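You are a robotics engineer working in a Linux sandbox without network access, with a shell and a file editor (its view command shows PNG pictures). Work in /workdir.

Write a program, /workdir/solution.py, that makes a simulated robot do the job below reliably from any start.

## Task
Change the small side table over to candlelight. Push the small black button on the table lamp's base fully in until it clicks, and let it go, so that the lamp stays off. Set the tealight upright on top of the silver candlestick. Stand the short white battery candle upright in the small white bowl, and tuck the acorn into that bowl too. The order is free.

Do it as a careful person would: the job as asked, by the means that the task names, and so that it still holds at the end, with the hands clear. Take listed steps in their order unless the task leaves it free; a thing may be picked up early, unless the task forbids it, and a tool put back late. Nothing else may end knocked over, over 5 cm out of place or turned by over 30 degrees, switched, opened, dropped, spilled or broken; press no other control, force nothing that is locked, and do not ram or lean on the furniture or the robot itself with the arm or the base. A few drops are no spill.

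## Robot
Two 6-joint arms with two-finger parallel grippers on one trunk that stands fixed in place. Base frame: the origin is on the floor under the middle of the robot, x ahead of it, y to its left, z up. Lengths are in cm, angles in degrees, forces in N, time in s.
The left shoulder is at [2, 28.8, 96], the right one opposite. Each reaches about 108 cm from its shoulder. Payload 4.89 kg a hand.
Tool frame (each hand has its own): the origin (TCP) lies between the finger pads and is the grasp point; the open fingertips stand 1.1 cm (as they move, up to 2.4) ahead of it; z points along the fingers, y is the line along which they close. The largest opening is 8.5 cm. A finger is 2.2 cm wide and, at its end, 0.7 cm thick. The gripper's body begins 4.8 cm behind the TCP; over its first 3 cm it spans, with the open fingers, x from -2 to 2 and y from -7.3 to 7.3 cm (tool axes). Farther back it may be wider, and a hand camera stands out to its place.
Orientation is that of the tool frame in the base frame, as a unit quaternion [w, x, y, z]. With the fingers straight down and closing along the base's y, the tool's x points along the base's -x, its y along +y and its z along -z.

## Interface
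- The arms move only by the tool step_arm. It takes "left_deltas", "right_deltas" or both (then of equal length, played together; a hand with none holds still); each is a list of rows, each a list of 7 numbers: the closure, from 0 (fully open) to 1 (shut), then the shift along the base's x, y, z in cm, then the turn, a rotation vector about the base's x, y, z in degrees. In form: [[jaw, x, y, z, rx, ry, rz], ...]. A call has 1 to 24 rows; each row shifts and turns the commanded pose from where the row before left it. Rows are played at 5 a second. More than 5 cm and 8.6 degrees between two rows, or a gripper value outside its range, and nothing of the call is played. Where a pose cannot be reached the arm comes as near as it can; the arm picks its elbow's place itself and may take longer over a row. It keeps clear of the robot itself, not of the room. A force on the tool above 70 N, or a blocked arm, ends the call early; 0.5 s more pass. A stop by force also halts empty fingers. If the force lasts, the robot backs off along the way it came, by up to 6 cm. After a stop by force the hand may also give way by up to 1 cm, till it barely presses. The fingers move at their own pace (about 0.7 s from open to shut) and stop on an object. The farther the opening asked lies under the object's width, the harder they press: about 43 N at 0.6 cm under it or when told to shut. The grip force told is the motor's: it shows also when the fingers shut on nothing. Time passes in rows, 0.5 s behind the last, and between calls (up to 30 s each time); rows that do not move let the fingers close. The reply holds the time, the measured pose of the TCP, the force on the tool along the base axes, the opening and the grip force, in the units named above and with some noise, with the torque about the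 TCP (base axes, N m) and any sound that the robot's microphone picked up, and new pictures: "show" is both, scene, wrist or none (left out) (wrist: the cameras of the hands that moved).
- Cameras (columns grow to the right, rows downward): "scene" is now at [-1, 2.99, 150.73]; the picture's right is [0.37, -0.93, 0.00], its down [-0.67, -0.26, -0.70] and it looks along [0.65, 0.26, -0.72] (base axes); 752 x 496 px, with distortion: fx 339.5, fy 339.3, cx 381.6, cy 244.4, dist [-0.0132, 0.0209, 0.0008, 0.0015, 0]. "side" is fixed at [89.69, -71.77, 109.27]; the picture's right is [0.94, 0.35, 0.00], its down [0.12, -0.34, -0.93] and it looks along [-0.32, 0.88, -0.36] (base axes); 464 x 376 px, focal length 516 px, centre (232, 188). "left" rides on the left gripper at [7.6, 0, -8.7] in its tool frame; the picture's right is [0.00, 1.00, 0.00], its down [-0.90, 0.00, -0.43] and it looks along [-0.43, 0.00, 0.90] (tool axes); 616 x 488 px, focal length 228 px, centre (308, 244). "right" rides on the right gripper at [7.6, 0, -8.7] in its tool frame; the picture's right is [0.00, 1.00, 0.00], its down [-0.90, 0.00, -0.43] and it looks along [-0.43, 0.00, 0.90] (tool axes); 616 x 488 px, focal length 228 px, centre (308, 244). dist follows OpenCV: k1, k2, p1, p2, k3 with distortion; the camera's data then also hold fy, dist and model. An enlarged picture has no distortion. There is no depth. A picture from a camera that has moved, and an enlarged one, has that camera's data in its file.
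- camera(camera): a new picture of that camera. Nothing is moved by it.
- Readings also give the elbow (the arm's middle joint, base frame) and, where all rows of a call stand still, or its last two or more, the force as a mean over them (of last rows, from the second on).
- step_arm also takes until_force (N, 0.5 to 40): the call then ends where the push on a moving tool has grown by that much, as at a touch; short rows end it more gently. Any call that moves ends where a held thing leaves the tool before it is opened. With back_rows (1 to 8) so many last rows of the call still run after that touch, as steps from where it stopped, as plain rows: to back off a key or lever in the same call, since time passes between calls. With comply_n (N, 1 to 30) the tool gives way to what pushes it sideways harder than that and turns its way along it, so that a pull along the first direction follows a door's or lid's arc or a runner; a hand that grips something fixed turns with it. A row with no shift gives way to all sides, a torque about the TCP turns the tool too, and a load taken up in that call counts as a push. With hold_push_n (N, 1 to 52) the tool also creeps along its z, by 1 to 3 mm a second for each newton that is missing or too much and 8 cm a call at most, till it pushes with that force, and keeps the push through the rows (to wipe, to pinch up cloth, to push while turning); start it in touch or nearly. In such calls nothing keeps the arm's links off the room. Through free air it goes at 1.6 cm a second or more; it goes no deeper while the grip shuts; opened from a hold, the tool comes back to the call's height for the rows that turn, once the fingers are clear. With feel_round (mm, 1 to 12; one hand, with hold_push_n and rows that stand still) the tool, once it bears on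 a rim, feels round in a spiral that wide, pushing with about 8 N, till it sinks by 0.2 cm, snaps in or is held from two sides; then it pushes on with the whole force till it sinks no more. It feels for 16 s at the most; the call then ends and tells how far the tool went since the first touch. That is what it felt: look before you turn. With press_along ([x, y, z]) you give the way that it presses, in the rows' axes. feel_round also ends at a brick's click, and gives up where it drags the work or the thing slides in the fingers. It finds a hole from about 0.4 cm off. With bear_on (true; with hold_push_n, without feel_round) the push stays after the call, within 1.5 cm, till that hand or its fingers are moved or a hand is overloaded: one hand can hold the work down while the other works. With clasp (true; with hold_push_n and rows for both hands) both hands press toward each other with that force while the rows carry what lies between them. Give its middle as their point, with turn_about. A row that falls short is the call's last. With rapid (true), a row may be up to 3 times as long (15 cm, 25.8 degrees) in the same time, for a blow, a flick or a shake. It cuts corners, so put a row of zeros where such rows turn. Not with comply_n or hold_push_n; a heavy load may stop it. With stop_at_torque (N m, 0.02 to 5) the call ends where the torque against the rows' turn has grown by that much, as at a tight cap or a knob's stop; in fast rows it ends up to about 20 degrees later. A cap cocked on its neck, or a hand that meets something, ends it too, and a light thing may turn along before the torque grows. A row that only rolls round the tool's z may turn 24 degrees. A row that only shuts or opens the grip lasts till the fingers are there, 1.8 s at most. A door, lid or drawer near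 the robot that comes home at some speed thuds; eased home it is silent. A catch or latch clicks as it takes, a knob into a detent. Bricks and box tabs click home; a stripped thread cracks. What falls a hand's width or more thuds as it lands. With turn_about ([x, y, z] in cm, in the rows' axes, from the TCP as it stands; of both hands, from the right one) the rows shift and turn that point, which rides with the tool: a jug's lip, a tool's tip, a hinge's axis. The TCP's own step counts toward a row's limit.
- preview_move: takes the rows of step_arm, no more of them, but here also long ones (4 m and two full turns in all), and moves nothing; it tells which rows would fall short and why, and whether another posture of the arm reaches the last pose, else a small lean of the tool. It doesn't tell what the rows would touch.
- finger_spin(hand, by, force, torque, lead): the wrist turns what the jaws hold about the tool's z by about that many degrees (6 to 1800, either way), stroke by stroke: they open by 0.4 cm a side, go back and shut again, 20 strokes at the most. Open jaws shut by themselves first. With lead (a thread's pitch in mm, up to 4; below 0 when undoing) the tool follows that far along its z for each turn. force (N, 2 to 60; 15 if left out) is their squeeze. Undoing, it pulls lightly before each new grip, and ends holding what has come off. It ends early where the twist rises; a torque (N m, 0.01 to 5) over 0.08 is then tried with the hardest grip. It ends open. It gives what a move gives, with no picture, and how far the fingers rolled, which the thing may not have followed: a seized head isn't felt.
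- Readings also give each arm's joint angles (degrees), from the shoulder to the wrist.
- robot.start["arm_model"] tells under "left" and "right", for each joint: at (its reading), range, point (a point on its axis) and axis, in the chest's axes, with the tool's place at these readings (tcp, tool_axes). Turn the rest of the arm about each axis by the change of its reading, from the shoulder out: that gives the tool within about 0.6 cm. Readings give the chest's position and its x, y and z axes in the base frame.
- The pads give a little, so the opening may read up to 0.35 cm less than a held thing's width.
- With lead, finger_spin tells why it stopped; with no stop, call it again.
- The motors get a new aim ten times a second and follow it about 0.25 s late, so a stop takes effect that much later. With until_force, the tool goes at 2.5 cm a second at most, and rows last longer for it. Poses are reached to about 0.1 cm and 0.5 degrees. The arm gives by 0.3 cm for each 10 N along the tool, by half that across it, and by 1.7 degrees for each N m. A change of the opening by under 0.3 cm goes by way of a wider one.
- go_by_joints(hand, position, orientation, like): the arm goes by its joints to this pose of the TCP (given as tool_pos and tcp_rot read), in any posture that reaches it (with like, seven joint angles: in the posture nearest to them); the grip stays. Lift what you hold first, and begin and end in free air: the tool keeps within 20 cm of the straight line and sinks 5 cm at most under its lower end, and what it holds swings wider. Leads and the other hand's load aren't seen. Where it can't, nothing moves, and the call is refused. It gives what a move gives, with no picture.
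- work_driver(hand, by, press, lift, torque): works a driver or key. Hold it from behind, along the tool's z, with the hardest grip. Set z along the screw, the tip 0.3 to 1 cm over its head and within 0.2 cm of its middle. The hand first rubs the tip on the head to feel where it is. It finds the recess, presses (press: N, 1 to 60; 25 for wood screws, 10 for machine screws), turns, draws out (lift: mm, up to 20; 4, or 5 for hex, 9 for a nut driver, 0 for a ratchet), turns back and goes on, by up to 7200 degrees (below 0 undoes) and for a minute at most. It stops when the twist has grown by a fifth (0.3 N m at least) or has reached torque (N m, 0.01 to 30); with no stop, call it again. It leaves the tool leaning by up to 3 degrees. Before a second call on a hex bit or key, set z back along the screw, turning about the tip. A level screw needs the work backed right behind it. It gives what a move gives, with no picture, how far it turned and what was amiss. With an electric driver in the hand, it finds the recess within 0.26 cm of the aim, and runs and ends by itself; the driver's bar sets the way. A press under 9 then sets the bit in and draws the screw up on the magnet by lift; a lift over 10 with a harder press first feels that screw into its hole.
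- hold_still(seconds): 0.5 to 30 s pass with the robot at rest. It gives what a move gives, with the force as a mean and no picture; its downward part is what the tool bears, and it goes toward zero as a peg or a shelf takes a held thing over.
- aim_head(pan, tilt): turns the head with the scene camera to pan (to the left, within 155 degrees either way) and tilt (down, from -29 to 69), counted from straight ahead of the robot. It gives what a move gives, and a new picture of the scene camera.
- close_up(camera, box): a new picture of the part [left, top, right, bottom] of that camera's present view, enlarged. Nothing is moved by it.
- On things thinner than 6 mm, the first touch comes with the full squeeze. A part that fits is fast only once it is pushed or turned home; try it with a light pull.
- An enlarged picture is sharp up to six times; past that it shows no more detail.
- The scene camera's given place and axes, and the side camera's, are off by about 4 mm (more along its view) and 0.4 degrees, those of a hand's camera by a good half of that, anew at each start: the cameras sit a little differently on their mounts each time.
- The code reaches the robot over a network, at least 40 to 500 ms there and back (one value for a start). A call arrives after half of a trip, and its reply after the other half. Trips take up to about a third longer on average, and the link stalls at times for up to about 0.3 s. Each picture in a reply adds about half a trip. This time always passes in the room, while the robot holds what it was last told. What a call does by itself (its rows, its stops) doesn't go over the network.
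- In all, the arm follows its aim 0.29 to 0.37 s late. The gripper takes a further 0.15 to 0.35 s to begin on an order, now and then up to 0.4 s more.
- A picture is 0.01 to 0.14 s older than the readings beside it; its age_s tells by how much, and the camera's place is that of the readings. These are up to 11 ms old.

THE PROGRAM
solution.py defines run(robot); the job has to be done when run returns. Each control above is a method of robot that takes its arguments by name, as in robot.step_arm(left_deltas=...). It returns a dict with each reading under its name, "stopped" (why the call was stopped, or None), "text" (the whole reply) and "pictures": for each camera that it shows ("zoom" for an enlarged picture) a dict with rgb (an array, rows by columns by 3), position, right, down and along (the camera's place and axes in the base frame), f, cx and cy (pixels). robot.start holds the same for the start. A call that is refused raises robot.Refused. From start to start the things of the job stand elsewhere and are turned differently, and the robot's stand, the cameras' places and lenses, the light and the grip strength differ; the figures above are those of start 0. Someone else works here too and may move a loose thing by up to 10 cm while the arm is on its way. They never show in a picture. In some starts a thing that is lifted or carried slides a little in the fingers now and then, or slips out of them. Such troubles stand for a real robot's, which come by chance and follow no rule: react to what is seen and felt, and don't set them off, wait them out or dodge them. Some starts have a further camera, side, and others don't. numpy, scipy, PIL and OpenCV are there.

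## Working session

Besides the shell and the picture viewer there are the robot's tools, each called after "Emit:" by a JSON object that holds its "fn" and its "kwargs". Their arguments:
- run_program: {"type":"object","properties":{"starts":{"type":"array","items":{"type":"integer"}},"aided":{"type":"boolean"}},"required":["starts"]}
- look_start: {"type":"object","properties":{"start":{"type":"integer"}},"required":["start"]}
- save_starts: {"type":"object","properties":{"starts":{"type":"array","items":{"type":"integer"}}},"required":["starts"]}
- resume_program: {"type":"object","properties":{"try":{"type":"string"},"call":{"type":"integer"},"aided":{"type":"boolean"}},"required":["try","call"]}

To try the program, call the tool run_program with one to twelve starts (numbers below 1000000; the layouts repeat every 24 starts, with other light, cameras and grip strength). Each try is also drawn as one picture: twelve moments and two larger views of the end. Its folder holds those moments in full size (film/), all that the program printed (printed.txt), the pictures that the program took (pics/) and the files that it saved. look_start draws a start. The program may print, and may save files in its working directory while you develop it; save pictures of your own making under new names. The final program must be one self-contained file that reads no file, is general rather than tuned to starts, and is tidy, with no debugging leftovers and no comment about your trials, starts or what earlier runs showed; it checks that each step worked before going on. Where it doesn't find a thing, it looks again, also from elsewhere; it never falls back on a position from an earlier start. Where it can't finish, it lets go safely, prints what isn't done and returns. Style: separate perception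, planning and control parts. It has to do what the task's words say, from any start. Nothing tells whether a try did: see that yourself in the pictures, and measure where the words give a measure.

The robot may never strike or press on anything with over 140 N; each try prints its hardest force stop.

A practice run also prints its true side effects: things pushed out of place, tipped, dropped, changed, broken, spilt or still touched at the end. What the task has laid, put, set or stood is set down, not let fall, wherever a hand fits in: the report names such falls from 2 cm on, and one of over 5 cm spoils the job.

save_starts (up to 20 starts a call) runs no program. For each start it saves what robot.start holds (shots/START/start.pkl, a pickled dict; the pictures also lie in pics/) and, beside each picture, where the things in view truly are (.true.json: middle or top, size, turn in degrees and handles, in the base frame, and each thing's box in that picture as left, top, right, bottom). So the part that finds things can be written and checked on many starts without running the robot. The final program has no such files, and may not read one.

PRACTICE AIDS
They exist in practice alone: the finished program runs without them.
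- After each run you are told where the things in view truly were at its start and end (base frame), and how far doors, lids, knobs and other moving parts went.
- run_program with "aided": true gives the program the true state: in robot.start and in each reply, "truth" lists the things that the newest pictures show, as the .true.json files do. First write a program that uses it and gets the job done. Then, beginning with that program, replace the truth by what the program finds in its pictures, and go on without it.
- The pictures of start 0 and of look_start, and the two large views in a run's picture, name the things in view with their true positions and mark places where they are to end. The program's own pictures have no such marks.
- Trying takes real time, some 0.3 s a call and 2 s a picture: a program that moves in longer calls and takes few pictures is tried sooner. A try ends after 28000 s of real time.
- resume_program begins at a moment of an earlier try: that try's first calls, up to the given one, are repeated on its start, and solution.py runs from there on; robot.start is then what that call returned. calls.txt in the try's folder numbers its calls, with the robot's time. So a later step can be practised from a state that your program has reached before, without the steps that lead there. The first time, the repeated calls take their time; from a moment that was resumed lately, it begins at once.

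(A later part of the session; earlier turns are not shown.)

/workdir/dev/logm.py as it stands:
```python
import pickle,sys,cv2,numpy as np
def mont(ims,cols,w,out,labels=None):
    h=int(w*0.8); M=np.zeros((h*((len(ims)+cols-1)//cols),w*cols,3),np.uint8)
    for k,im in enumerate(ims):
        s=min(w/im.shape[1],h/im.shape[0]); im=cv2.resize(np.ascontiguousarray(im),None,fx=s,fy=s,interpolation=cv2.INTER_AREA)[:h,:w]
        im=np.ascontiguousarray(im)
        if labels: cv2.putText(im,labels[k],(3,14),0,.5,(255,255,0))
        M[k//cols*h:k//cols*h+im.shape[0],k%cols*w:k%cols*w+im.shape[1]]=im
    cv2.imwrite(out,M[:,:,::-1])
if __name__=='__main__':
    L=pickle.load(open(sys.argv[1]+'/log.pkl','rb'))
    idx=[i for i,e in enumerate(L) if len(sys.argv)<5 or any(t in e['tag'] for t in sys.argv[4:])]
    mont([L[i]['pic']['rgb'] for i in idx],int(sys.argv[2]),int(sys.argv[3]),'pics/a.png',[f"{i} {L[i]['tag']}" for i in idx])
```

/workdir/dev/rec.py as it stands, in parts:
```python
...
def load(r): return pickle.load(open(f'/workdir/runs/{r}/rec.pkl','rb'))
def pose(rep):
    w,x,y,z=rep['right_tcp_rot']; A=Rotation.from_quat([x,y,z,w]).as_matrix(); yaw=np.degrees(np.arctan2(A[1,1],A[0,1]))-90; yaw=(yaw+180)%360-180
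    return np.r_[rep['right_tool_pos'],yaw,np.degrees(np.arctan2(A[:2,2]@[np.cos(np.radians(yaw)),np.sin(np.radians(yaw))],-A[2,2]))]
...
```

```bash
cd /workdir; cat dev/p2_plan.py
```

```text
# ---------------------------------------------------------------------------
# Planning
# ---------------------------------------------------------------------------

@dataclass(frozen=True)
class Grip:
    """How a thing is handled.

    width: the fingers' gap on it. opening, release: their gap to take it and to let it go.
    lean: the hand's best lean. hover: how far over its goal it is brought before it is lowered.
    """
    width: float
    opening: float
    release: float
    lean: float
    hover: float


GRIPS = {
    "candle": Grip(6.0, 8.5, 7.2, 20.0, 6.3),
    "acorn": Grip(2.3, 4.5, 2.9, -9.0, 5.0),
    "tealight": Grip(3.8, 5.8, 5.8, 36.0, 1.8),
}
LEANS = (-60.0, -52.0, -45.0, -36.0, -28.0, -20.0, -9.0, 0.0, 10.0, 20.0, 28.0, 36.0, 45.0)
YAWS = np.arange(-170.0, 171.0, 10.0)
APPROACH = 7.0


class ArmModel:
    """The joints of one arm, for reach and for the room that its links need."""

    def __init__(self, start, hand):
        model = start["arm_model"][hand]
        chest, axes = np.array(start["chest position"]), np.array(start["chest axes"])
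        used = [i for i, axis in enumerate(model["axis"]) if np.any(axis)]
        self.used = used
        self.zero = np.array(model["at"])[used]
        self.limits = np.array(model["range"])[used]
        self.points = chest + np.array(model["point"])[used] @ axes
        self.axes = unit(np.array(model["axis"])[used] @ axes)
        self.tcp = chest + np.array(model["tcp"]) @ axes
        self.tool = (np.array(model["tool_axes"]) @ axes).T

    def forward(self, joints):
        """Joint points, joint axes, TCP and tool axes for rows of joint angles."""
        turn = np.tile(np.eye(3), (len(joints), 1, 1))
        shift = np.zeros((len(joints), 3))
        points, axes = [], []
        for point, axis, angle in zip(self.points, self.axes, np.radians(joints - self.zero).T):
            points.append(turn @ point + shift)
            axes.append(turn @ axis)
            turn = turn @ Rotation.from_rotvec(angle[:, None] * axis).as_matrix()
            shift = points[-1] - turn @ point
        return np.stack(points, 1), np.stack(axes, 1), turn @ self.tcp + shift, turn @ self.tool

    def solve(self, poses, joints, start):
        """Joint angles at poses, each followed from the pose start; and which are in reach."""
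        joints = np.tile(np.asarray(joints, float)[self.used], (len(poses), 1))
        for share in np.r_[np.linspace(0.125, 1, 8), 1, 1, 1]:
            aim = start + share * (poses - start)
            points, axes, tcp, tool = self.forward(joints)
            twist = Rotation.from_matrix(tool_axes(aim) @ tool.transpose(0, 2, 1)).as_rotvec()
            error = np.hstack([aim[:, :3] - tcp, 30 * twist])
            rates = np.concatenate([np.cross(axes, tcp[:, None] - points), 30 * axes], 2)
            normal = rates @ rates.transpose(0, 2, 1) + 0.5 * np.eye(6)
            step = np.linalg.solve(normal, rates @ error[..., None])[..., 0]
            joints = joints + np.clip(np.degrees(step), -45, 45)
        inside = (joints > self.limits[:, 0] + 6) & (joints < self.limits[:, 1] - 6)
        bent = (joints[:, 2] > 18) & (np.abs(np.sin(np.radians(joints[:, 4]))) > 0.3)
        return joints, (np.linalg.norm(error, axis=1) < 0.3) & inside.all(1) & bent

    def spheres(self, joints):
        """Centres and radii of spheres that cover forearm and wrist."""
        points, _, _, tool = self.forward(joints)
        elbow, first, second, flange = (points[:, i] for i in (2, 3, 4, 5))
        third = flange - 10.0 * tool[:, :, 2]
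        links = [(elbow, first, 0.0, 9, 4.8), (second, first, 2.0, 5, 4.6),
                 (third, second, 2.0, 4, 4.6), (flange, third, 2.5, 5, 4.4)]
        centres, radii = [], []
        for a, b, cap, count, radius in links:
            centres.extend(np.linspace(a, b + cap * unit(b - a), count))
            radii += [radius] * count
        return np.stack(centres, 1), np.array(radii)


class Planner:
    """Chooses hand poses and ways between them that keep clear of the things."""

    LAMP_MARGIN = 1.0

    def __init__(self, model, world, arm):
        self.model, self.world, self.arm = model, world, arm

    # Room

    def gaps(self, points, radii, skip=()):
        """Least distance from spheres to the things, for each pose."""
        gap = np.full(len(points), 20.0)
        for thing in self.world.others(*skip):
            gap = np.minimum(gap, (thing.distance(points) - radii).min(1))
        return gap

    def hand_room(self, poses, opening, skip=(), load=None):
        """Room round the hand and its load; the pads may come near the table."""
        poses = np.atleast_2d(poses)
        spheres, pads = hand_spheres(round(float(opening), 1))
        turn = tool_axes(poses).transpose(0, 2, 1)
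        points = poses[:, None, :3] + spheres[:, :3] @ turn
        radii = spheres[:, 3]
        room = np.minimum(self.gaps(points, radii, skip),
                          (points[:, pads:, 2] - radii[pads:]).min(1) - self.world.level)
        if load is not None:
            points = poses[:, None, :3] + load.shell() @ turn
            room = np.minimum(room, self.gaps(points, 0.0, skip))
        return room

    def arm_room(self, poses):
        """Room round forearm and wrist; negative where the pose is out of reach."""
        poses = np.atleast_2d(poses)
        joints, reached = self.model.solve(poses, self.arm.joints, self.arm.pose)
        points, radii = self.model.spheres(joints)
        room = np.minimum(self.gaps(points, radii) - self.LAMP_MARGIN,
                          (points[..., 2] - radii).min(1) - self.world.level - 4.0)
        return np.where(reached, room, -10.0)

    def room(self, poses, opening, load=None):
        return np.minimum(self.hand_room(poses, opening, load=load), self.arm_room(poses))

    def choose(self, poses, costs, opening, rise=0.0, skip=(), enough=1.0):
        """The pose with the best mix of room and cost, also on the way down to it; and its merit."""
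        lifts = np.linspace(0, rise, 1 + int(np.ceil(rise / 2.5)))[:, None] * np.eye(5)[2]
        room = np.min([self.hand_room(poses + lift, opening, skip) for lift in lifts], 0)
        for lift in lifts[[0, -1]]:
            free = room > 0.1
            if free.any():
                room[free] = np.minimum(room[free], self.arm_room(poses[free] + lift) / 2)
        if room.max() <= 0.1:
            raise Trouble("there is no room for the hand")
        merit = np.where(room > 0.1, np.minimum(room, enough) / enough - costs, -np.inf)
        return poses[np.argmax(merit)], merit.max()

    # Ways

    def route(self, goal, opening, load=None, margin=1.5):
        """Waypoints from the present pose to goal: the lowest, most direct way with room."""
        start, goal = self.arm.pose, np.asarray(goal, float)
        lamp = self.world.things["lamp"].foot
        top = max(start[2], goal[2])

        def corner(pose, height, back):
            away = unit(np.r_[pose[:2] - lamp[:2], 0.0])
            return shifted(np.r_[pose[:2], max(height, pose[2]), pose[3:]], back * away)

        ways = [(0.0, [start, goal])]
        heights = np.r_[min(start[2], goal[2]), top + np.array([0, 2, 4, 6, 9, 12, 16])]
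        for height, first, second in product(heights, (0, 6, 12, 20), (0, 6, 12, 20)):
            way = [start, corner(start, height, first), corner(goal, height, second), goal]
            ways.append((0.1 + 2 * (height - heights[0]) + first + second, way))
        ends = self.room([start, goal], opening, load=load)
        best = (-np.inf, None)
        for _, way in sorted(ways, key=lambda entry: entry[0]):
            poses = subdivide(way, 1.0, 5.0)
            from_ends = np.linalg.norm(poses[:, None, :3] - np.array([start, goal])[:, :3], axis=2)
            needed = np.minimum(margin, (ends - 0.1 + 0.15 * from_ends).min(1))
            spare = (self.hand_room(poses, opening, load=load) - needed).min()
            if spare > best[0]:
                spare = min(spare, (self.arm_room(poses[::2]) - needed[::2]).min())
            if spare >= 0:
                return way[1:]
            if spare > best[0]:
                best = (spare, way)
        if best[0] < 0.5 - min(margin, ends.min()):
            raise Trouble("no free way for the hand")
        return best[1][1:]

    def ground_track(self, start, goal, radius):
        """Points 1 cm apart from start to goal, over bare table and away from its edges."""
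        low = np.minimum(start, goal) - 16
        xs, ys = (np.arange(a, b, 0.75) for a, b in zip(low, np.maximum(start, goal) + 16))
        grid = np.stack(np.meshgrid(xs, ys, indexing="ij"), -1)
        height = np.zeros(grid.shape[:2])
        for thing in self.world.things.values():
            for z in np.arange(0.5, 15.0, 1.0):
                points = np.dstack([grid, np.full(height.shape, self.world.level + z)])
                height = np.maximum(height, (z + 0.5) * (thing.distance(points) < radius + 0.9))
        edge = np.clip(7.0 - self.world.inland(grid), 0, None) / 4.0
        cost = (1.0 + (height + 0.3) * (1.0 + edge ** 2)).ravel()
        index = np.arange(cost.size).reshape(height.shape)
        graph = sparse.csr_matrix((cost.size, cost.size))
        for i, j in ((1, 0), (0, 1), (1, 1), (1, -1), (2, 1), (2, -1), (1, 2), (1, -2)):
            a = index[2:-2, 2:-2].ravel()
            b = a + i * len(ys) + j
            graph += sparse.csr_matrix((np.hypot(i, j) * (cost[a] + cost[b]), (a, b)), graph.shape)
        first, last = (index[tuple(np.round((p - low) / 0.75).astype(int))] for p in (start, goal))
        _, before = dijkstra(graph, directed=False, indices=last, return_predecessors=True)
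        nodes = [first]
        while nodes[-1] != last:
            nodes.append(before[nodes[-1]])
        track = np.vstack([start, grid.reshape(-1, 2)[nodes[1:-1]], goal])
        track[1:-1] = ndimage.gaussian_filter1d(track, 0.8, axis=0, mode="nearest")[1:-1]
        run = np.r_[0, np.cumsum(np.linalg.norm(np.diff(track, axis=0), axis=1))]
        marks = np.linspace(0, run[-1], int(run[-1]) + 3)
        return np.column_stack([np.interp(marks, run, track[:, k]) for k in (0, 1)])

    def carry(self, goal, opening, load):
        """Waypoints that take the load to goal, as low over the table as there is room.

        Over other things it keeps high enough to clear them even if it slides in the fingers.
        """
        start = self.arm.pose
        ends = [(pose[:3] + tool_axes(pose) @ load.middle)[:2] for pose in (start, goal)]
        track = self.ground_track(*ends, load.radius)
        share = np.linspace(0, 1, len(track))
        lifts = np.arange(1.2, 23.0, 0.5)
        options = []
        for begin, end in ((0, 1), (0, 0.3), (0.2, 0.6), (0.5, 0.8), (0.75, 1)):
            turned = np.clip((share - begin) / (end - begin), 0, 1)[:, None]
            poses = start + turned * (goal - start)
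            turn = tool_axes(poses)
            poses[:, :2] = track - (turn @ load.middle)[:, :2]
            poses[:, 2] = self.world.level - (load.shell() @ turn[:, 2].T).min(0)
            tries = poses[:, None] + lifts[:, None] * np.eye(5)[2]
            tight = self.hand_room(tries.reshape(-1, 5), opening, ["lamp"], load) < 0.7
            lift = np.where(tight.reshape(len(poses), -1), lifts + 1.2, lifts[0]).max(1)
            lift[[0, -1]] = np.maximum(lift[[0, -1]], [start[2], goal[2]] - poses[[0, -1], 2])
            lift = ndimage.grey_closing(ndimage.maximum_filter1d(lift, 3), 5)
            poses[:, 2] += lift
            options.append((lift.mean() + 0.1 * (1 - end + begin), poses))
        for _, poses in sorted(options, key=lambda option: option[0]):
            if self.room(poses, opening, load).min() > 0.3:
                return [*poses, goal]
        return self.route(goal, opening, load)

    # Poses

    def viewpoint(self, sight, focus, yaw, lean, distance):
        """A pose near this yaw and lean from which the camera, at sight in the tool, sees focus."""
        turns = list(product(yaw + np.array([0, -10, 10]), lean + np.array([0, -5, 5])))
        away = -heading(self.world.toward_lamp(focus))
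        places = [focus + back * away for back in (0, 4, 8, 12)]
        poses = poses_with(sight + distance * np.array([-0.2, 0, 0.98]), places, turns)
        return self.choose(poses, 0.01 * np.arange(len(poses)), 8.5, enough=2.0)[0]

    def grips(self, thing):
        """Groups of poses that grip a thing across its axis; within a group it is held alike."""
        if thing.tilt < 12 or thing.tilt > 168:
            groups = [YAWS]
        else:
            groups = [[(azimuth(thing.axis) + turn) % 360 - 180] for turn in (0, 180)]
        for yaws, lean in product(groups, LEANS):
            turns = [(yaw, lean) for yaw in yaws]
            if thing.name == "candle":
                yield poses_with(np.zeros(3), [thing.at(6.0)], turns)
            else:
                sine = np.sin(np.radians(lean))
                low = thing.shell()[:, 2].min() + 0.35 + 1.1 * abs(sine)
                tip = [0, 0, tip_ahead(GRIPS[thing.name].width)]
                poses = poses_with(tip, [np.r_[thing.middle[:2], low]], turns)
                poses[:, :3] += (0.3 * np.sign(sine) + 0.7 * sine) * heading(poses[:, 3])
                yield poses

    def facing_costs(self, poses, turn=0.0):
        """Favours poses whose wrist leans away from the lamp, or so far round from that."""
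        lamp = self.world.toward_lamp(poses[:, :3].mean(0)) + turn
        return turn_between(poses[:, 3], lamp - 180 * (poses[:, 4] < 0)) / 200

    def tuck(self, load, candle_foot):
        """Poses that hold the acorn all round the candle, with costs that favour a wide gap."""
        bowl = self.world.things["bowl"]
        poses = poses_with(load.middle, [np.zeros(3)], [(yaw, GRIPS["acorn"].lean) for yaw in YAWS])
        places = candle_foot + 4.3 * heading(YAWS)
        places[:, 2] = bowl.foot[2] + 3.2
        poses[:, :3] += places
        out = np.linalg.norm(places[:, :2] - bowl.foot[:2], axis=1)
        slant = 1 - abs(tool_axes(poses[0]) @ load.axis)[2]
        return poses, 3.0 * (out - out.min()) + 2.0 * slant + self.facing_costs(poses)

    def gap_side(self):
        """The side of the bowl from which the acorn is best tucked in."""
        bowl, acorn = self.world.things["bowl"], self.world.things.get("acorn")
        poses, costs = self.tuck(Thing("acorn", 2.6 * UP, -UP), bowl.foot)
        if acorn is not None:
            costs += turn_between(poses[:, 3], azimuth(acorn.foot - bowl.foot)) / 150
        pose, _ = self.choose(poses, costs, 3.0, 8.0, ("bowl", "candle", "acorn"), enough=2.0)
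        return heading(pose[3])

    def final_poses(self, load):
        """Poses that hold the load where the job wants it, with costs."""
        world = self.world
        support = world.things[SUPPORTS[load.name]]
        if load.name == "acorn" and world.in_place("candle"):
            return self.tuck(load, world.things["candle"].foot)
        foot = support.at(support.height if load.name == "tealight" else BOWL_FLOOR)
        if load.name == "candle":
            foot = foot - 0.55 * self.gap_side()
        lean = np.degrees(np.arctan2(-load.axis[0], -load.axis[2]))
        if abs(lean) > 62:
            raise Trouble(f"the {load.name} cannot be stood up from this grip")
        poses = poses_with(load.foot, [foot], [(yaw, lean) for yaw in YAWS])
        return poses, self.facing_costs(poses)

    def free_spots(self, name, near):
        """Bare places on the table, clear of its edges and of the other things."""
        spots = table_grid(self.world.centre, 30.0, 1.5)
        gap = self.gaps(spots[:, None] + np.array([0.5, 4.5])[:, None] * UP, 0.0, [name])
        merit = (np.minimum(gap, 9.0) + np.minimum(self.world.inland(spots), 6.0)
                 - 0.05 * np.linalg.norm(spots[:, :2] - near[:2], axis=1))
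        merit[(gap < 5.5) | (self.world.inland(spots) < 2.0)] = -np.inf
        chosen = []
        while len(chosen) < 3 and merit.max() > -np.inf:
            chosen.append(spots[np.argmax(merit)])
            merit[np.linalg.norm(spots - chosen[-1], axis=1) < 3.5] = -np.inf
        if not chosen:
            raise Trouble("there is no free place on the table")
        return chosen

    def table_poses(self, load):
        """Poses that put the load on the bare table, with costs.

        It is stood up if the grip allows, and else laid with its top away from the lamp.
        """
        spots = self.free_spots(load.name, self.arm.position)
        upright = np.degrees(np.arctan2(-load.axis[0], -load.axis[2]))
        leans = (upright + np.array([0, 90, -90]) + 180) % 360 - 180
        if abs(leans).min() > 62:
            raise Trouble(f"the {load.name} cannot be put down from this grip")
        poses = poses_with(load.middle, spots, list(product(YAWS, leans[abs(leans) <= 62])))
        turn = tool_axes(poses)
        poses[:, 2] = self.world.level - (load.shell() @ turn[:, 2].T).min(0)
        axes = turn @ load.axis
        handy = -heading(self.world.toward_lamp(spots[0]) - 40)
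        return poses, np.where(axes[:, 2] > 0.9, self.facing_costs(poses), 3.0 - axes @ handy)

    def put_down(self, load, final, yaw=None):
        """The best pose to let the load go, at its goal or on the table; and its merit."""
        poses, costs = (self.final_poses if final else self.table_poses)(load)
        if yaw is not None:
            costs = costs + abs(poses[:, 3] - yaw) / 60
        grip = GRIPS[load.name]
        skip = ("acorn", "bowl", "candle") if final and load.name == "acorn" else (load.name,)
        return self.choose(poses, costs, grip.release, grip.hover if final else 3.0, skip)

    def pick_up(self, thing):
        """The best pose to grip a thing, and whether that grip takes it straight to its goal."""
        grip = GRIPS[thing.name]
        for final in (True, False):
            plans = []
            for poses in self.grips(thing):
                try:
                    load = thing.seen_from(poses[0, :3], tool_axes(poses[0]))
                    self.choose(poses, 0.0, grip.opening, APPROACH, [thing.name])
                    goal, merit = self.put_down(load, final)
                    costs = abs(poses[:, 3] - goal[3]) / 200 + abs(poses[:, 4] - grip.lean) / 40
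                    pose, more = self.choose(poses, costs, grip.opening, APPROACH, [thing.name])
                except Trouble:
                    continue
                plans.append((merit + more, pose))
            if plans:
                return max(plans, key=lambda plan: plan[0])[1], final
        raise Trouble(f"there is no way to grip the {thing.name}")

    def button_pose(self):
        """The pose at which the corner of the shut fingers meets the top of the button."""
        button = self.world.button
        poses = poses_with([1.0, 0, 2.4], [button.at(button.height)],
                           list(product(np.arange(-175.0, 176.0, 5.0), (35.0, 40.0, 45.0))))
        costs = self.facing_costs(poses, -25.0) + poses[:, 4] / 200
        pose, _ = self.choose(poses + [0, 0, 1.5, 0, 0], costs, 0.0, 1.5, enough=2.0)
        return shifted(pose, -1.5 * UP)
```

```bash
cd /workdir; cat dev/p3_ctrl.py dev/p4_task.py dev/tail_dev.py; cat dev/rec.py dev/rp.py
```

```text
# ---------------------------------------------------------------------------
# Control
# ---------------------------------------------------------------------------

class Arm:
    """Moves one hand through poses and reports what it feels."""

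    FULL_OPENING = 8.5

    def __init__(self, robot, hand):
        self.robot, self.hand = robot, hand
        self.reply = robot.start
        self.closure = float(np.clip(1 - self.opening / self.FULL_OPENING, 0, 1))
        self.yaw = 0.0

    @property
    def position(self):
        return np.array(self.reply[self.hand + "_tool_pos"], float)

    @property
    def axes(self):
        w, x, y, z = self.reply[self.hand + "_tcp_rot"]
        return Rotation.from_quat([x, y, z, w]).as_matrix()

    @property
    def pose(self):
        axes = self.axes
        yaw = self.yaw + (azimuth(axes[:, 1]) - 90 - self.yaw + 180) % 360 - 180
        lean = np.degrees(np.arctan2(axes[:, 2] @ heading(yaw), -axes[2, 2]))
        return np.r_[self.position, yaw, lean]

    @property
    def joints(self):
        return self.reply[self.hand + "_joint angles"]

    @property
    def opening(self):
        return float(self.reply[self.hand + "_opening"])

    def play(self, rows, **options):
        """Plays up to 24 rows of shift and turn; tells why they were stopped, or None."""
        rows = [[self.closure, *map(float, row)] for row in rows]
        self.reply = self.robot.step_arm(**{self.hand + "_deltas": rows}, show="none", **options)
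        self.yaw = self.pose[3]
        return self.reply["stopped"]

    def follow(self, way, cm=3.0, degrees=7.0, **options):
        """Goes through the waypoints; tells why it was stopped, or None."""
        poses = subdivide([self.pose, *way], cm, degrees)[1:]
        for first in range(0, len(poses), 24):
            part = poses[first:first + 24]
            places = np.vstack([self.position, part[:, :3]])
            turns = Rotation.from_matrix(np.concatenate([self.axes[None], tool_axes(part)]))
            steps = (turns[1:] * turns[:-1].inv()).as_rotvec(degrees=True)
            self.yaw = part[:, 3].mean()
            stopped = self.play(np.hstack([np.diff(places, axis=0), steps]), **options)
            if stopped:
                return stopped
        return None

    def go(self, way, **options):
        stopped = self.follow(way, **options)
        if stopped:
            raise Trouble(f"the arm was stopped: {stopped}")
        if np.linalg.norm(self.position - way[-1][:3]) > 1.5:
            raise Trouble("the arm fell short of its goal")

    def settle(self, pose):
        """Takes out what is left between the hand and pose."""
        for _ in range(2):
            error = self.pose - pose
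            if np.linalg.norm(error[:3]) > 0.08 or np.abs(error[3:]).max() > 0.5:
                self.go([pose])

    def set_opening(self, opening):
        self.closure = float(np.clip(1 - opening / self.FULL_OPENING, 0, 1))
        self.play(np.zeros((4, 6)))



# ---------------------------------------------------------------------------
# The job
# ---------------------------------------------------------------------------

class Job:
    """Carries out the steps with the right arm and checks each of them."""

    PARKED = np.array([30.0, 28.0, 92.0, 0.0, 0.0])
    # Views of the table: yaw from the lamp's direction, lean and the camera's distance.
    SURVEYS = (((0, 30, 32), (-40, 12, 27), (-80, 25, 32), (-160, -22, 27)),
               ((-150, -10, 34), (-100, 5, 36), (-50, 35, 36), (15, 15, 30)))
    GOALS = {"candle": "the candle does not stand in the bowl",
             "acorn": "the acorn is not in the bowl",
             "tealight": "the tealight does not stand on the candlestick"}

    def __init__(self, robot):
        self.robot = robot
        self.arm = Arm(robot, "right")
        self.home = self.arm.pose
        self.world = World()
        self.eyes = Eyes(robot, self.arm, self.world)
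        self.planner = Planner(ArmModel(robot.start, "right"), self.world, self.arm)
        self.load = None
        self.lamp_off = False

    def travel(self, pose, margin=1.5):
        self.arm.go(self.planner.route(pose, self.arm.opening, margin=margin))

    # Looking

    def view_of(self, focus, yaw, lean, distance, radius):
        self.travel(self.planner.viewpoint(self.eyes.offset, focus, yaw, lean, distance), 2.5)
        if self.arm.opening < 8.0:
            self.arm.set_opening(8.5)
        return self.eyes.hand_view(focus, radius)

    def view_into_bowl(self):
        """A view straight down into the gap between candle and bowl, where the acorn belongs."""
        bowl, acorn = self.world.things["bowl"], self.world.things["acorn"]
        yaw = azimuth(acorn.foot - bowl.foot)
        return self.view_of(acorn.middle, yaw, -12, 22, 11)

    def survey(self):
        """Looks at the table from several sides, and from others for what is not seen."""
        world, missing = self.world, self.eyes.NAMES
        for bearings in self.SURVEYS:
            focus, views = world.centre + 3 * UP, []
            for turn, lean, distance in bearings:
                with suppress(Trouble):
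                    yaw = world.toward_lamp(focus) + turn
                    views.append(self.view_of(focus, yaw, lean, distance, 0.6 * distance))
            if world.in_place("acorn"):
                views.append(self.view_into_bowl())
            if not views:
                continue
            missing = self.eyes.map_table(views, missing)
            world.button = self.eyes.find_button(views) or world.button
            if not missing and world.button is not None:
                break
        for name in set(missing) & set(SUPPORTS):
            world.things.pop(name, None)

    # Moving a thing

    def pick(self, name):
        """Grips a thing; tells whether the grip will take it straight to its goal."""
        arm, grip = self.arm, GRIPS[name]
        for _ in range(5):
            foot = self.world.things[name].foot
            pose, final = self.planner.pick_up(self.world.things[name])
            self.travel(shifted(pose, APPROACH * UP))
            arm.set_opening(grip.opening)
            if self.eyes.check(self.eyes.hand_view(), [name]):
                continue
            pose = shifted(pose, self.world.things[name].foot - foot)
            blocked = arm.follow([pose], cm=1.0, until_force=5)
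            if not blocked and not self.eyes.check(self.eyes.hand_view(), [name]):
                break
            arm.go([shifted(arm.pose, (pose[2] + APPROACH - arm.position[2]) * UP)])
        else:
            raise Trouble(f"the hand did not get round the {name}")
        arm.settle(pose)
        arm.set_opening(0.0)
        load = self.world.things.pop(name).seen_from(arm.position, arm.axes)
        axis = unit(load.axis * [1, 0, 1])
        self.load = Thing(name, load.middle * [1, 0, 1] - axis * load.height / 2, axis)
        self.check_grip()
        return final

    def holds_load(self):
        return abs(self.arm.opening - GRIPS[self.load.name].width) < 0.7

    def check_grip(self):
        if not self.holds_load():
            raise Trouble(f"the {self.load.name} is not in the fingers")

    def look_with_load(self, final):
        """Measures the load and its goal anew; tells whether something has moved."""
        name, view = self.load.name, self.eyes.hand_view()
        if name == "candle":
            self.load = self.eyes.measure_load(view, self.load)
        focus = [SUPPORTS[name]] if final else []
        if final and name == "acorn" and self.world.in_place("candle"):
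            focus.append("candle")
        return self.eyes.check(view, focus, self.load.carried_to(self.arm.position, self.arm.axes))

    def lower(self, goal):
        """Lowers the load until it bears on something; tells whether that is at its goal."""
        arm, near = self.arm, shifted(goal, 1.5 * UP)
        arm.settle(np.r_[goal[:2], arm.position[2], goal[3:]])
        touched = arm.follow([near], cm=1.0, until_force=4)
        if not touched:
            touched = arm.follow([shifted(goal, -0.8 * UP)], cm=0.2, until_force=2.5)
        self.check_grip()
        return bool(touched) and arm.position[2] < goal[2] + 1.8

    def put(self, final):
        """Carries the load to its goal or to a free place on the table, and sets it down."""
        arm, name = self.arm, self.load.name
        hover = (GRIPS[name].hover if final else 2.0) * UP
        goal, _ = self.planner.put_down(self.load, final)
        for _ in range(4):
            arm.go(self.planner.carry(shifted(goal, hover), arm.opening, self.load), cm=1.2)
            self.check_grip()
            moved = self.look_with_load(final)
            before, (goal, _) = goal, self.planner.put_down(self.load, final, goal[3])
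            if moved or np.linalg.norm(goal[:2] - before[:2]) > 1.5:
                continue
            if self.lower(goal):
                break
            arm.go([shifted(goal, hover)], cm=1.0)
        else:
            raise Trouble(f"the {name} did not come to rest")
        self.release(hover)

    def release(self, rise):
        arm, load = self.arm, self.load
        self.world.things[load.name] = load.carried_to(arm.position, arm.axes)
        self.load = None
        arm.set_opening(GRIPS[load.name].release)
        arm.go([shifted(arm.pose, rise)], cm=1.0)

    def check_placed(self, name):
        """Looks at a thing that has been let go on its support."""
        support, thing = self.world.things[SUPPORTS[name]], self.world.things[name]
        if name == "acorn":
            self.eyes.check(self.view_into_bowl(), [support.name, name])
        else:
            height = support.height if name == "tealight" else BOWL_FLOOR
            self.world.things[name] = Thing(name, np.r_[thing.foot[:2], support.at(height)[2]])
            self.eyes.check(self.eyes.hand_view(), [support.name, name])

    def let_go(self):
        """Sets down what is held; what has left the fingers is taken to be below them."""
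        arm, load = self.arm, self.load
        if load is not None and self.holds_load():
            with suppress(Trouble):
                self.put(final=False)
        if self.load is None:
            return
        if self.holds_load():
            lowest = load.carried_to(arm.position, arm.axes).shell()[:, 2].min()
            arm.follow([shifted(arm.pose, (self.world.level - lowest - 0.5) * UP)],
                       cm=0.4, until_force=3)
        self.release(np.zeros(3))
        place = self.world.things[load.name].middle
        self.world.things[load.name] = Thing(load.name, np.r_[place[:2], self.world.level])
        arm.follow([shifted(arm.pose, max(self.world.level + 14 - arm.position[2], 0) * UP)])

    def bring_to_place(self, name):
        for _ in range(6):
            if name not in self.world.things or self.world.in_place(name):
                return
            try:
                final = self.pick(name)
                self.put(final)
                if final:
                    self.check_placed(name)
            except (Trouble, self.robot.Refused) as trouble:
                print(f"Trouble with the {name}: {trouble}")
                self.let_go()
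                self.survey()

    # The lamp

    def press_button(self):
        """Pushes the button to its stop in one stroke and lets it go."""
        arm, world = self.arm, self.world
        pose = self.planner.button_pose()
        back = -7.0 * tool_axes(pose)[:, 2]
        self.travel(shifted(pose, 1.5 * UP + back))
        arm.set_opening(0.0)
        seen = self.eyes.find_button([self.eyes.hand_view(world.button.foot, 9.0)])
        if seen is None:
            raise Trouble("the button is not to be seen")
        if np.linalg.norm(seen.foot - world.button.foot) > 0.4:
            pose, world.button = shifted(pose, seen.foot - world.button.foot), seen
        above = shifted(pose, 1.5 * UP)
        if not arm.follow([above], cm=1.0, until_force=5):
            arm.settle(above)
            arm.follow([shifted(pose, 0.7 * UP)], cm=0.4, until_force=5)
            arm.follow([shifted(pose, -1.0 * UP)], cm=0.1, until_force=7)
        arm.go([shifted(arm.pose, 1.8 * UP), shifted(above, back)], cm=1.0)

    def switch_off(self):
        brightest = self.eyes.shade_brightness()
        for _ in range(4):
            try:
                if self.world.button is None:
                    raise Trouble("the button was not found")
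                self.press_button()
            except (Trouble, self.robot.Refused) as trouble:
                print(f"Trouble with the lamp: {trouble}")
                self.survey()
            brightness = self.eyes.shade_brightness()
            brightest = max(brightest, brightness)
            self.lamp_off = brightness < 0.8 * brightest
            if self.lamp_off:
                return

    # The whole

    def work(self):
        """Moves the things while the lamp still lights the table, then switches it off."""
        Arm(self.robot, "left").go([self.PARKED])
        self.eyes.find_table()
        self.survey()
        self.world.mark_table()
        for _ in range(2):
            for name in SUPPORTS:
                self.bring_to_place(name)
            self.survey()
            if all(self.world.in_place(name) for name in SUPPORTS if name in self.world.things):
                break
        self.switch_off()

    def withdraw(self):
        if self.world.things:
            self.let_go()
            self.travel(self.home, 2.5)

    def not_done(self):
        undone = [text for name, text in self.GOALS.items() if not self.world.in_place(name)]
        return undone + ([] if self.lamp_off else ["the lamp is not off"])


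def run(robot):
    job = Job(robot)
    for stage in (job.work, job.withdraw):
        try:
            stage()
        except (Trouble, robot.Refused) as trouble:
            print(f"Stopped: {trouble}")
    undone = job.not_done()
    print("Not done: " + "; ".join(undone) if undone else "The job is done.")


import pickle, time, traceback
_run = run
class _Rec:
    def __init__(s, r): s.r, s.log, s.start, s.Refused = r, [], r.start, r.Refused
    def __getattr__(s, k):
        def f(**kw):
            rep = getattr(s.r, k)(**kw); s.log.append((k, kw, rep)); return rep
        return f
def run(robot):
    rec = _Rec(robot); tr = []
    def wrap(cls, n):
        f = getattr(cls, n)
        def g(self, *a, **k):
            t = time.process_time(); i = len(rec.log)
            try: r = f(self, *a, **k); return r
            except Exception as e: r = repr(e); raise
            finally: tr.append(f'{i}-{len(rec.log)} {n} {[x for x in a if isinstance(x,(str,list,bool))][-1:] if n!="map_table" else ""} -> {str(r)[:150]} cpu {time.process_time()-t:.1f}')
        setattr(cls, n, g)
    for n in ('survey', 'pick', 'put', 'lower', 'check_placed', 'let_go', 'press_button'): wrap(Job, n)
    for n in ('check', 'map_table', 'shade_brightness', 'find_table'): wrap(Eyes, n)
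    for n in ('pick_up',): wrap(Planner, n)
    np.set_printoptions(suppress=True, precision=2)
    try: _run(rec)
    except Exception: traceback.print_exc()
    finally:
        pickle.dump((robot.start, rec.log), open('rec.pkl', 'wb')); open('trace.txt', 'w').write('\n'.join(tr) + '\n')
import pickle,sys,numpy as np
from logm import mont
from scipy.spatial.transform import Rotation
np.set_printoptions(suppress=True,precision=1,linewidth=200)
def load(r): return pickle.load(open(f'/workdir/runs/{r}/rec.pkl','rb'))
def pose(rep):
    w,x,y,z=rep['right_tcp_rot']; A=Rotation.from_quat([x,y,z,w]).as_matrix(); yaw=np.degrees(np.arctan2(A[1,1],A[0,1]))-90; yaw=(yaw+180)%360-180
    return np.r_[rep['right_tool_pos'],yaw,np.degrees(np.arctan2(A[:2,2]@[np.cos(np.radians(yaw)),np.sin(np.radians(yaw))],-A[2,2]))]
if __name__=='__main__':
    S,L=load(sys.argv[1]); a,b=int(sys.argv[2]),int(sys.argv[3]); ims=[];lab=[]
    for i,(k,kw,rep) in enumerate(L):
        if not a<=i<b: continue
        if k=='step_arm':
            if 'q' not in sys.argv: print(i,rep['clock'],len(kw.get('right_deltas',[])),kw.get('until_force',''),pose(rep),rep['right_opening'],np.array(rep['right_ft_force']),rep.get('heard') or '',(rep['stopped'] or '')[:90])
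        else:
            for p in rep['pictures'].values(): ims.append(p['rgb']); lab.append(str(i))
    if ims: mont(ims,min(5,len(ims)),400 if len(ims)>3 else 600,'/workdir/pics/a.png',lab)
from lib import *
from rec import load as _load, pose as _pose
exec(open('/workdir/dev/p3_ctrl.py').read()+open('/workdir/dev/p4_task.py').read())
class Rp:
    def __init__(s,r,things=None,first=None):
        s.S,s.L=_load(r); s.mount=None
    def view(s,i):
        k,kw,rep=s.L[i]; p=list(rep['pictures'].values())[0]
        if kw.get('camera','scene')=='scene': return View(p)
        j=max(j for j in range(i) if s.L[j][0]=='step_arm') if any(s.L[j][0]=='step_arm' for j in range(i)) else None
        r=s.S if j is None else s.L[j][2]
        w,x,y,z=r['right_tcp_rot']; A=Rotation.from_quat([x,y,z,w]).as_matrix()
        sp=hand_spheres(round(r['right_opening'],1))[0][:-2].copy(); sp[:,:3]=r['right_tool_pos']+sp[:,:3]@A.T
        v=View(p,sp); v.tcp=np.array(r['right_tool_pos']); v.tool=A
        return v if s.mount is None else v.corrected(s.mount)
    def pics(s,a=0,b=9999): return [i for i,(k,kw,rep) in enumerate(s.L) if a<=i<b and kw.get('camera')=='right']
    def job(s,upto=None):
        """runs the program on the record up to call upto"""
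        class Stop(BaseException): pass
        class R:
            start=s.S; Refused=KeyError; n=0
            def __getattr__(r,k):
                def f(**kw):
                    if r.n>=upto: raise Stop
                    assert s.L[r.n][0]==k,(r.n,k,s.L[r.n][0]); r.n+=1; return s.L[r.n-1][2]
                return f
        job=Job(R())
        try: job.work()
        except Stop: pass
        s.mount=job.eyes.mount
        return job
```

```bash
cd /workdir; tail -30 runs/012_start40/trace.txt; python3 - <<'E'
import sys; sys.path.insert(0,'dev')
from rec import *
S,L=load('012_start40')
for i in range(len(L)-22,len(L)):
    k,kw,rep=L[i]
    if k=='step_arm': print(i,rep['clock'],len(kw.get('right_deltas',[])),kw.get('until_force',''),pose(rep).round(2).tolist(),rep['right_opening'],np.array(rep['right_ft_force']),rep.get('heard') or '',(rep['stopped'] or '')[:150])
    else: print(i,k)
E
```

```text
144-144 check [['acorn']] -> Trouble('the acorn is not to be seen where it was') cpu 0.2
138-144 pick ['acorn'] -> Trouble('the acorn is not to be seen where it was') cpu 1.4
144-144 let_go [] -> None cpu 0.0
154-154 map_table  -> ['candle', 'acorn'] cpu 5.7
162-162 map_table  -> ['candle'] cpu 2.4
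144-162 survey [] -> None cpu 13.3
162-162 pick_up [] -> (array([  78.37,    4.47,   63.68, -110.  ,  -20.  ]), True) cpu 0.7
166-166 check [['acorn']] -> False cpu 0.1
168-168 check [['acorn']] -> Trouble('the acorn is not to be seen where it was') cpu 0.2
162-168 pick ['acorn'] -> Trouble('the acorn is not to be seen where it was') cpu 1.5
168-168 let_go [] -> None cpu 0.0
178-178 map_table  -> ['candle', 'acorn'] cpu 6.1
186-186 map_table  -> ['candle'] cpu 2.4
168-186 survey [] -> None cpu 14.1
186-186 pick_up [] -> (array([ 75.83,  -4.28,  63.85, 110.  ,  36.  ]), True) cpu 0.6
189-189 check [['tealight']] -> False cpu 0.1
191-191 check [['tealight']] -> False cpu 0.1
186-193 pick ['tealight'] -> True cpu 1.2
196-196 check [['candlestick']] -> False cpu 0.3
196-200 lower [] -> True cpu 0.0
193-202 put [True] -> None cpu 0.9
203-203 check [['candlestick', 'tealight']] -> False cpu 0.3
202-203 check_placed ['tealight'] -> None cpu 0.6
212-212 map_table  -> ['candle', 'acorn'] cpu 5.7
220-220 map_table  -> ['candle', 'acorn'] cpu 4.5
203-220 survey [] -> None cpu 15.5
220-221 shade_brightness [] -> 242.66666666666666 cpu 0.0
221-229 press_button [] -> None cpu 0.7
229-230 shade_brightness [] -> 85.0 cpu 0.0
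230-230 let_go [] -> None cpu 0.0
209 close_up
210 566.4 23  [69.31, 0.99, 79.43, -88.95, -22.02] 8.5 [ 1.4 -0.4  0.6]  
211 close_up
212 576.5 8  [66.66, -5.09, 87.63, -89.16, -15.04] 8.5 [-0.5 -0.7  0.8]  
213 close_up
214 580.7 13  [61.12, -0.36, 89.94, -18.97, 10.13] 8.5 [-0.2 -0.4  0.3]  
215 close_up
216 583.6 7  [55.33, 4.32, 86.18, 20.8, 34.79] 8.5 [ 0.2 -0.6 -0.6]  
217 close_up
218 587.1 9  [66.43, 0.29, 83.89, 75.86, 20.23] 8.5 [ 0.6  0.3 -0.2]  
219 close_up
220 camera
221 596.2 7  [77.42, 13.4, 73.56, 95.0, 44.84] 8.5 [ 0.1 -0.6 -0.5]  
222 599.0 4  [77.43, 13.39, 73.54, 94.81, 44.92] 0.0 [-0.5  0.4  0.4]  
223 close_up
224 603.6 7 5 [77.03, 18.36, 68.97, 94.82, 44.86] 0.0 [0.2 0.5 0.2]  
225 604.7 1  [77.04, 18.26, 68.85, 95.32, 45.28] 0.0 [ 0.5 -0.8  0.4]  
226 606.3 3 5 [77.14, 18.34, 67.99, 94.85, 44.79] 0.0 [-0.4 -0.7  0.3]  
227 610.0 17 7 [77.05, 18.32, 67.11, 94.85, 44.85] 0.0 [0.2 0.6 2.8] click stopped in row 15 (right hand): the force on the tool changed by as much as was asked; the commanded pose now lies on the row's line, as far along as 
228 612.7 9  [77.48, 13.27, 73.67, 95.23, 44.96] 0.0 [-0.3  0.1 -0.4]  
229 camera
230 617.2 16  [60.91, -24.27, 89.62, -0.0, 0.34] 0.0 [-0.5  0.4 -0.3]  
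```

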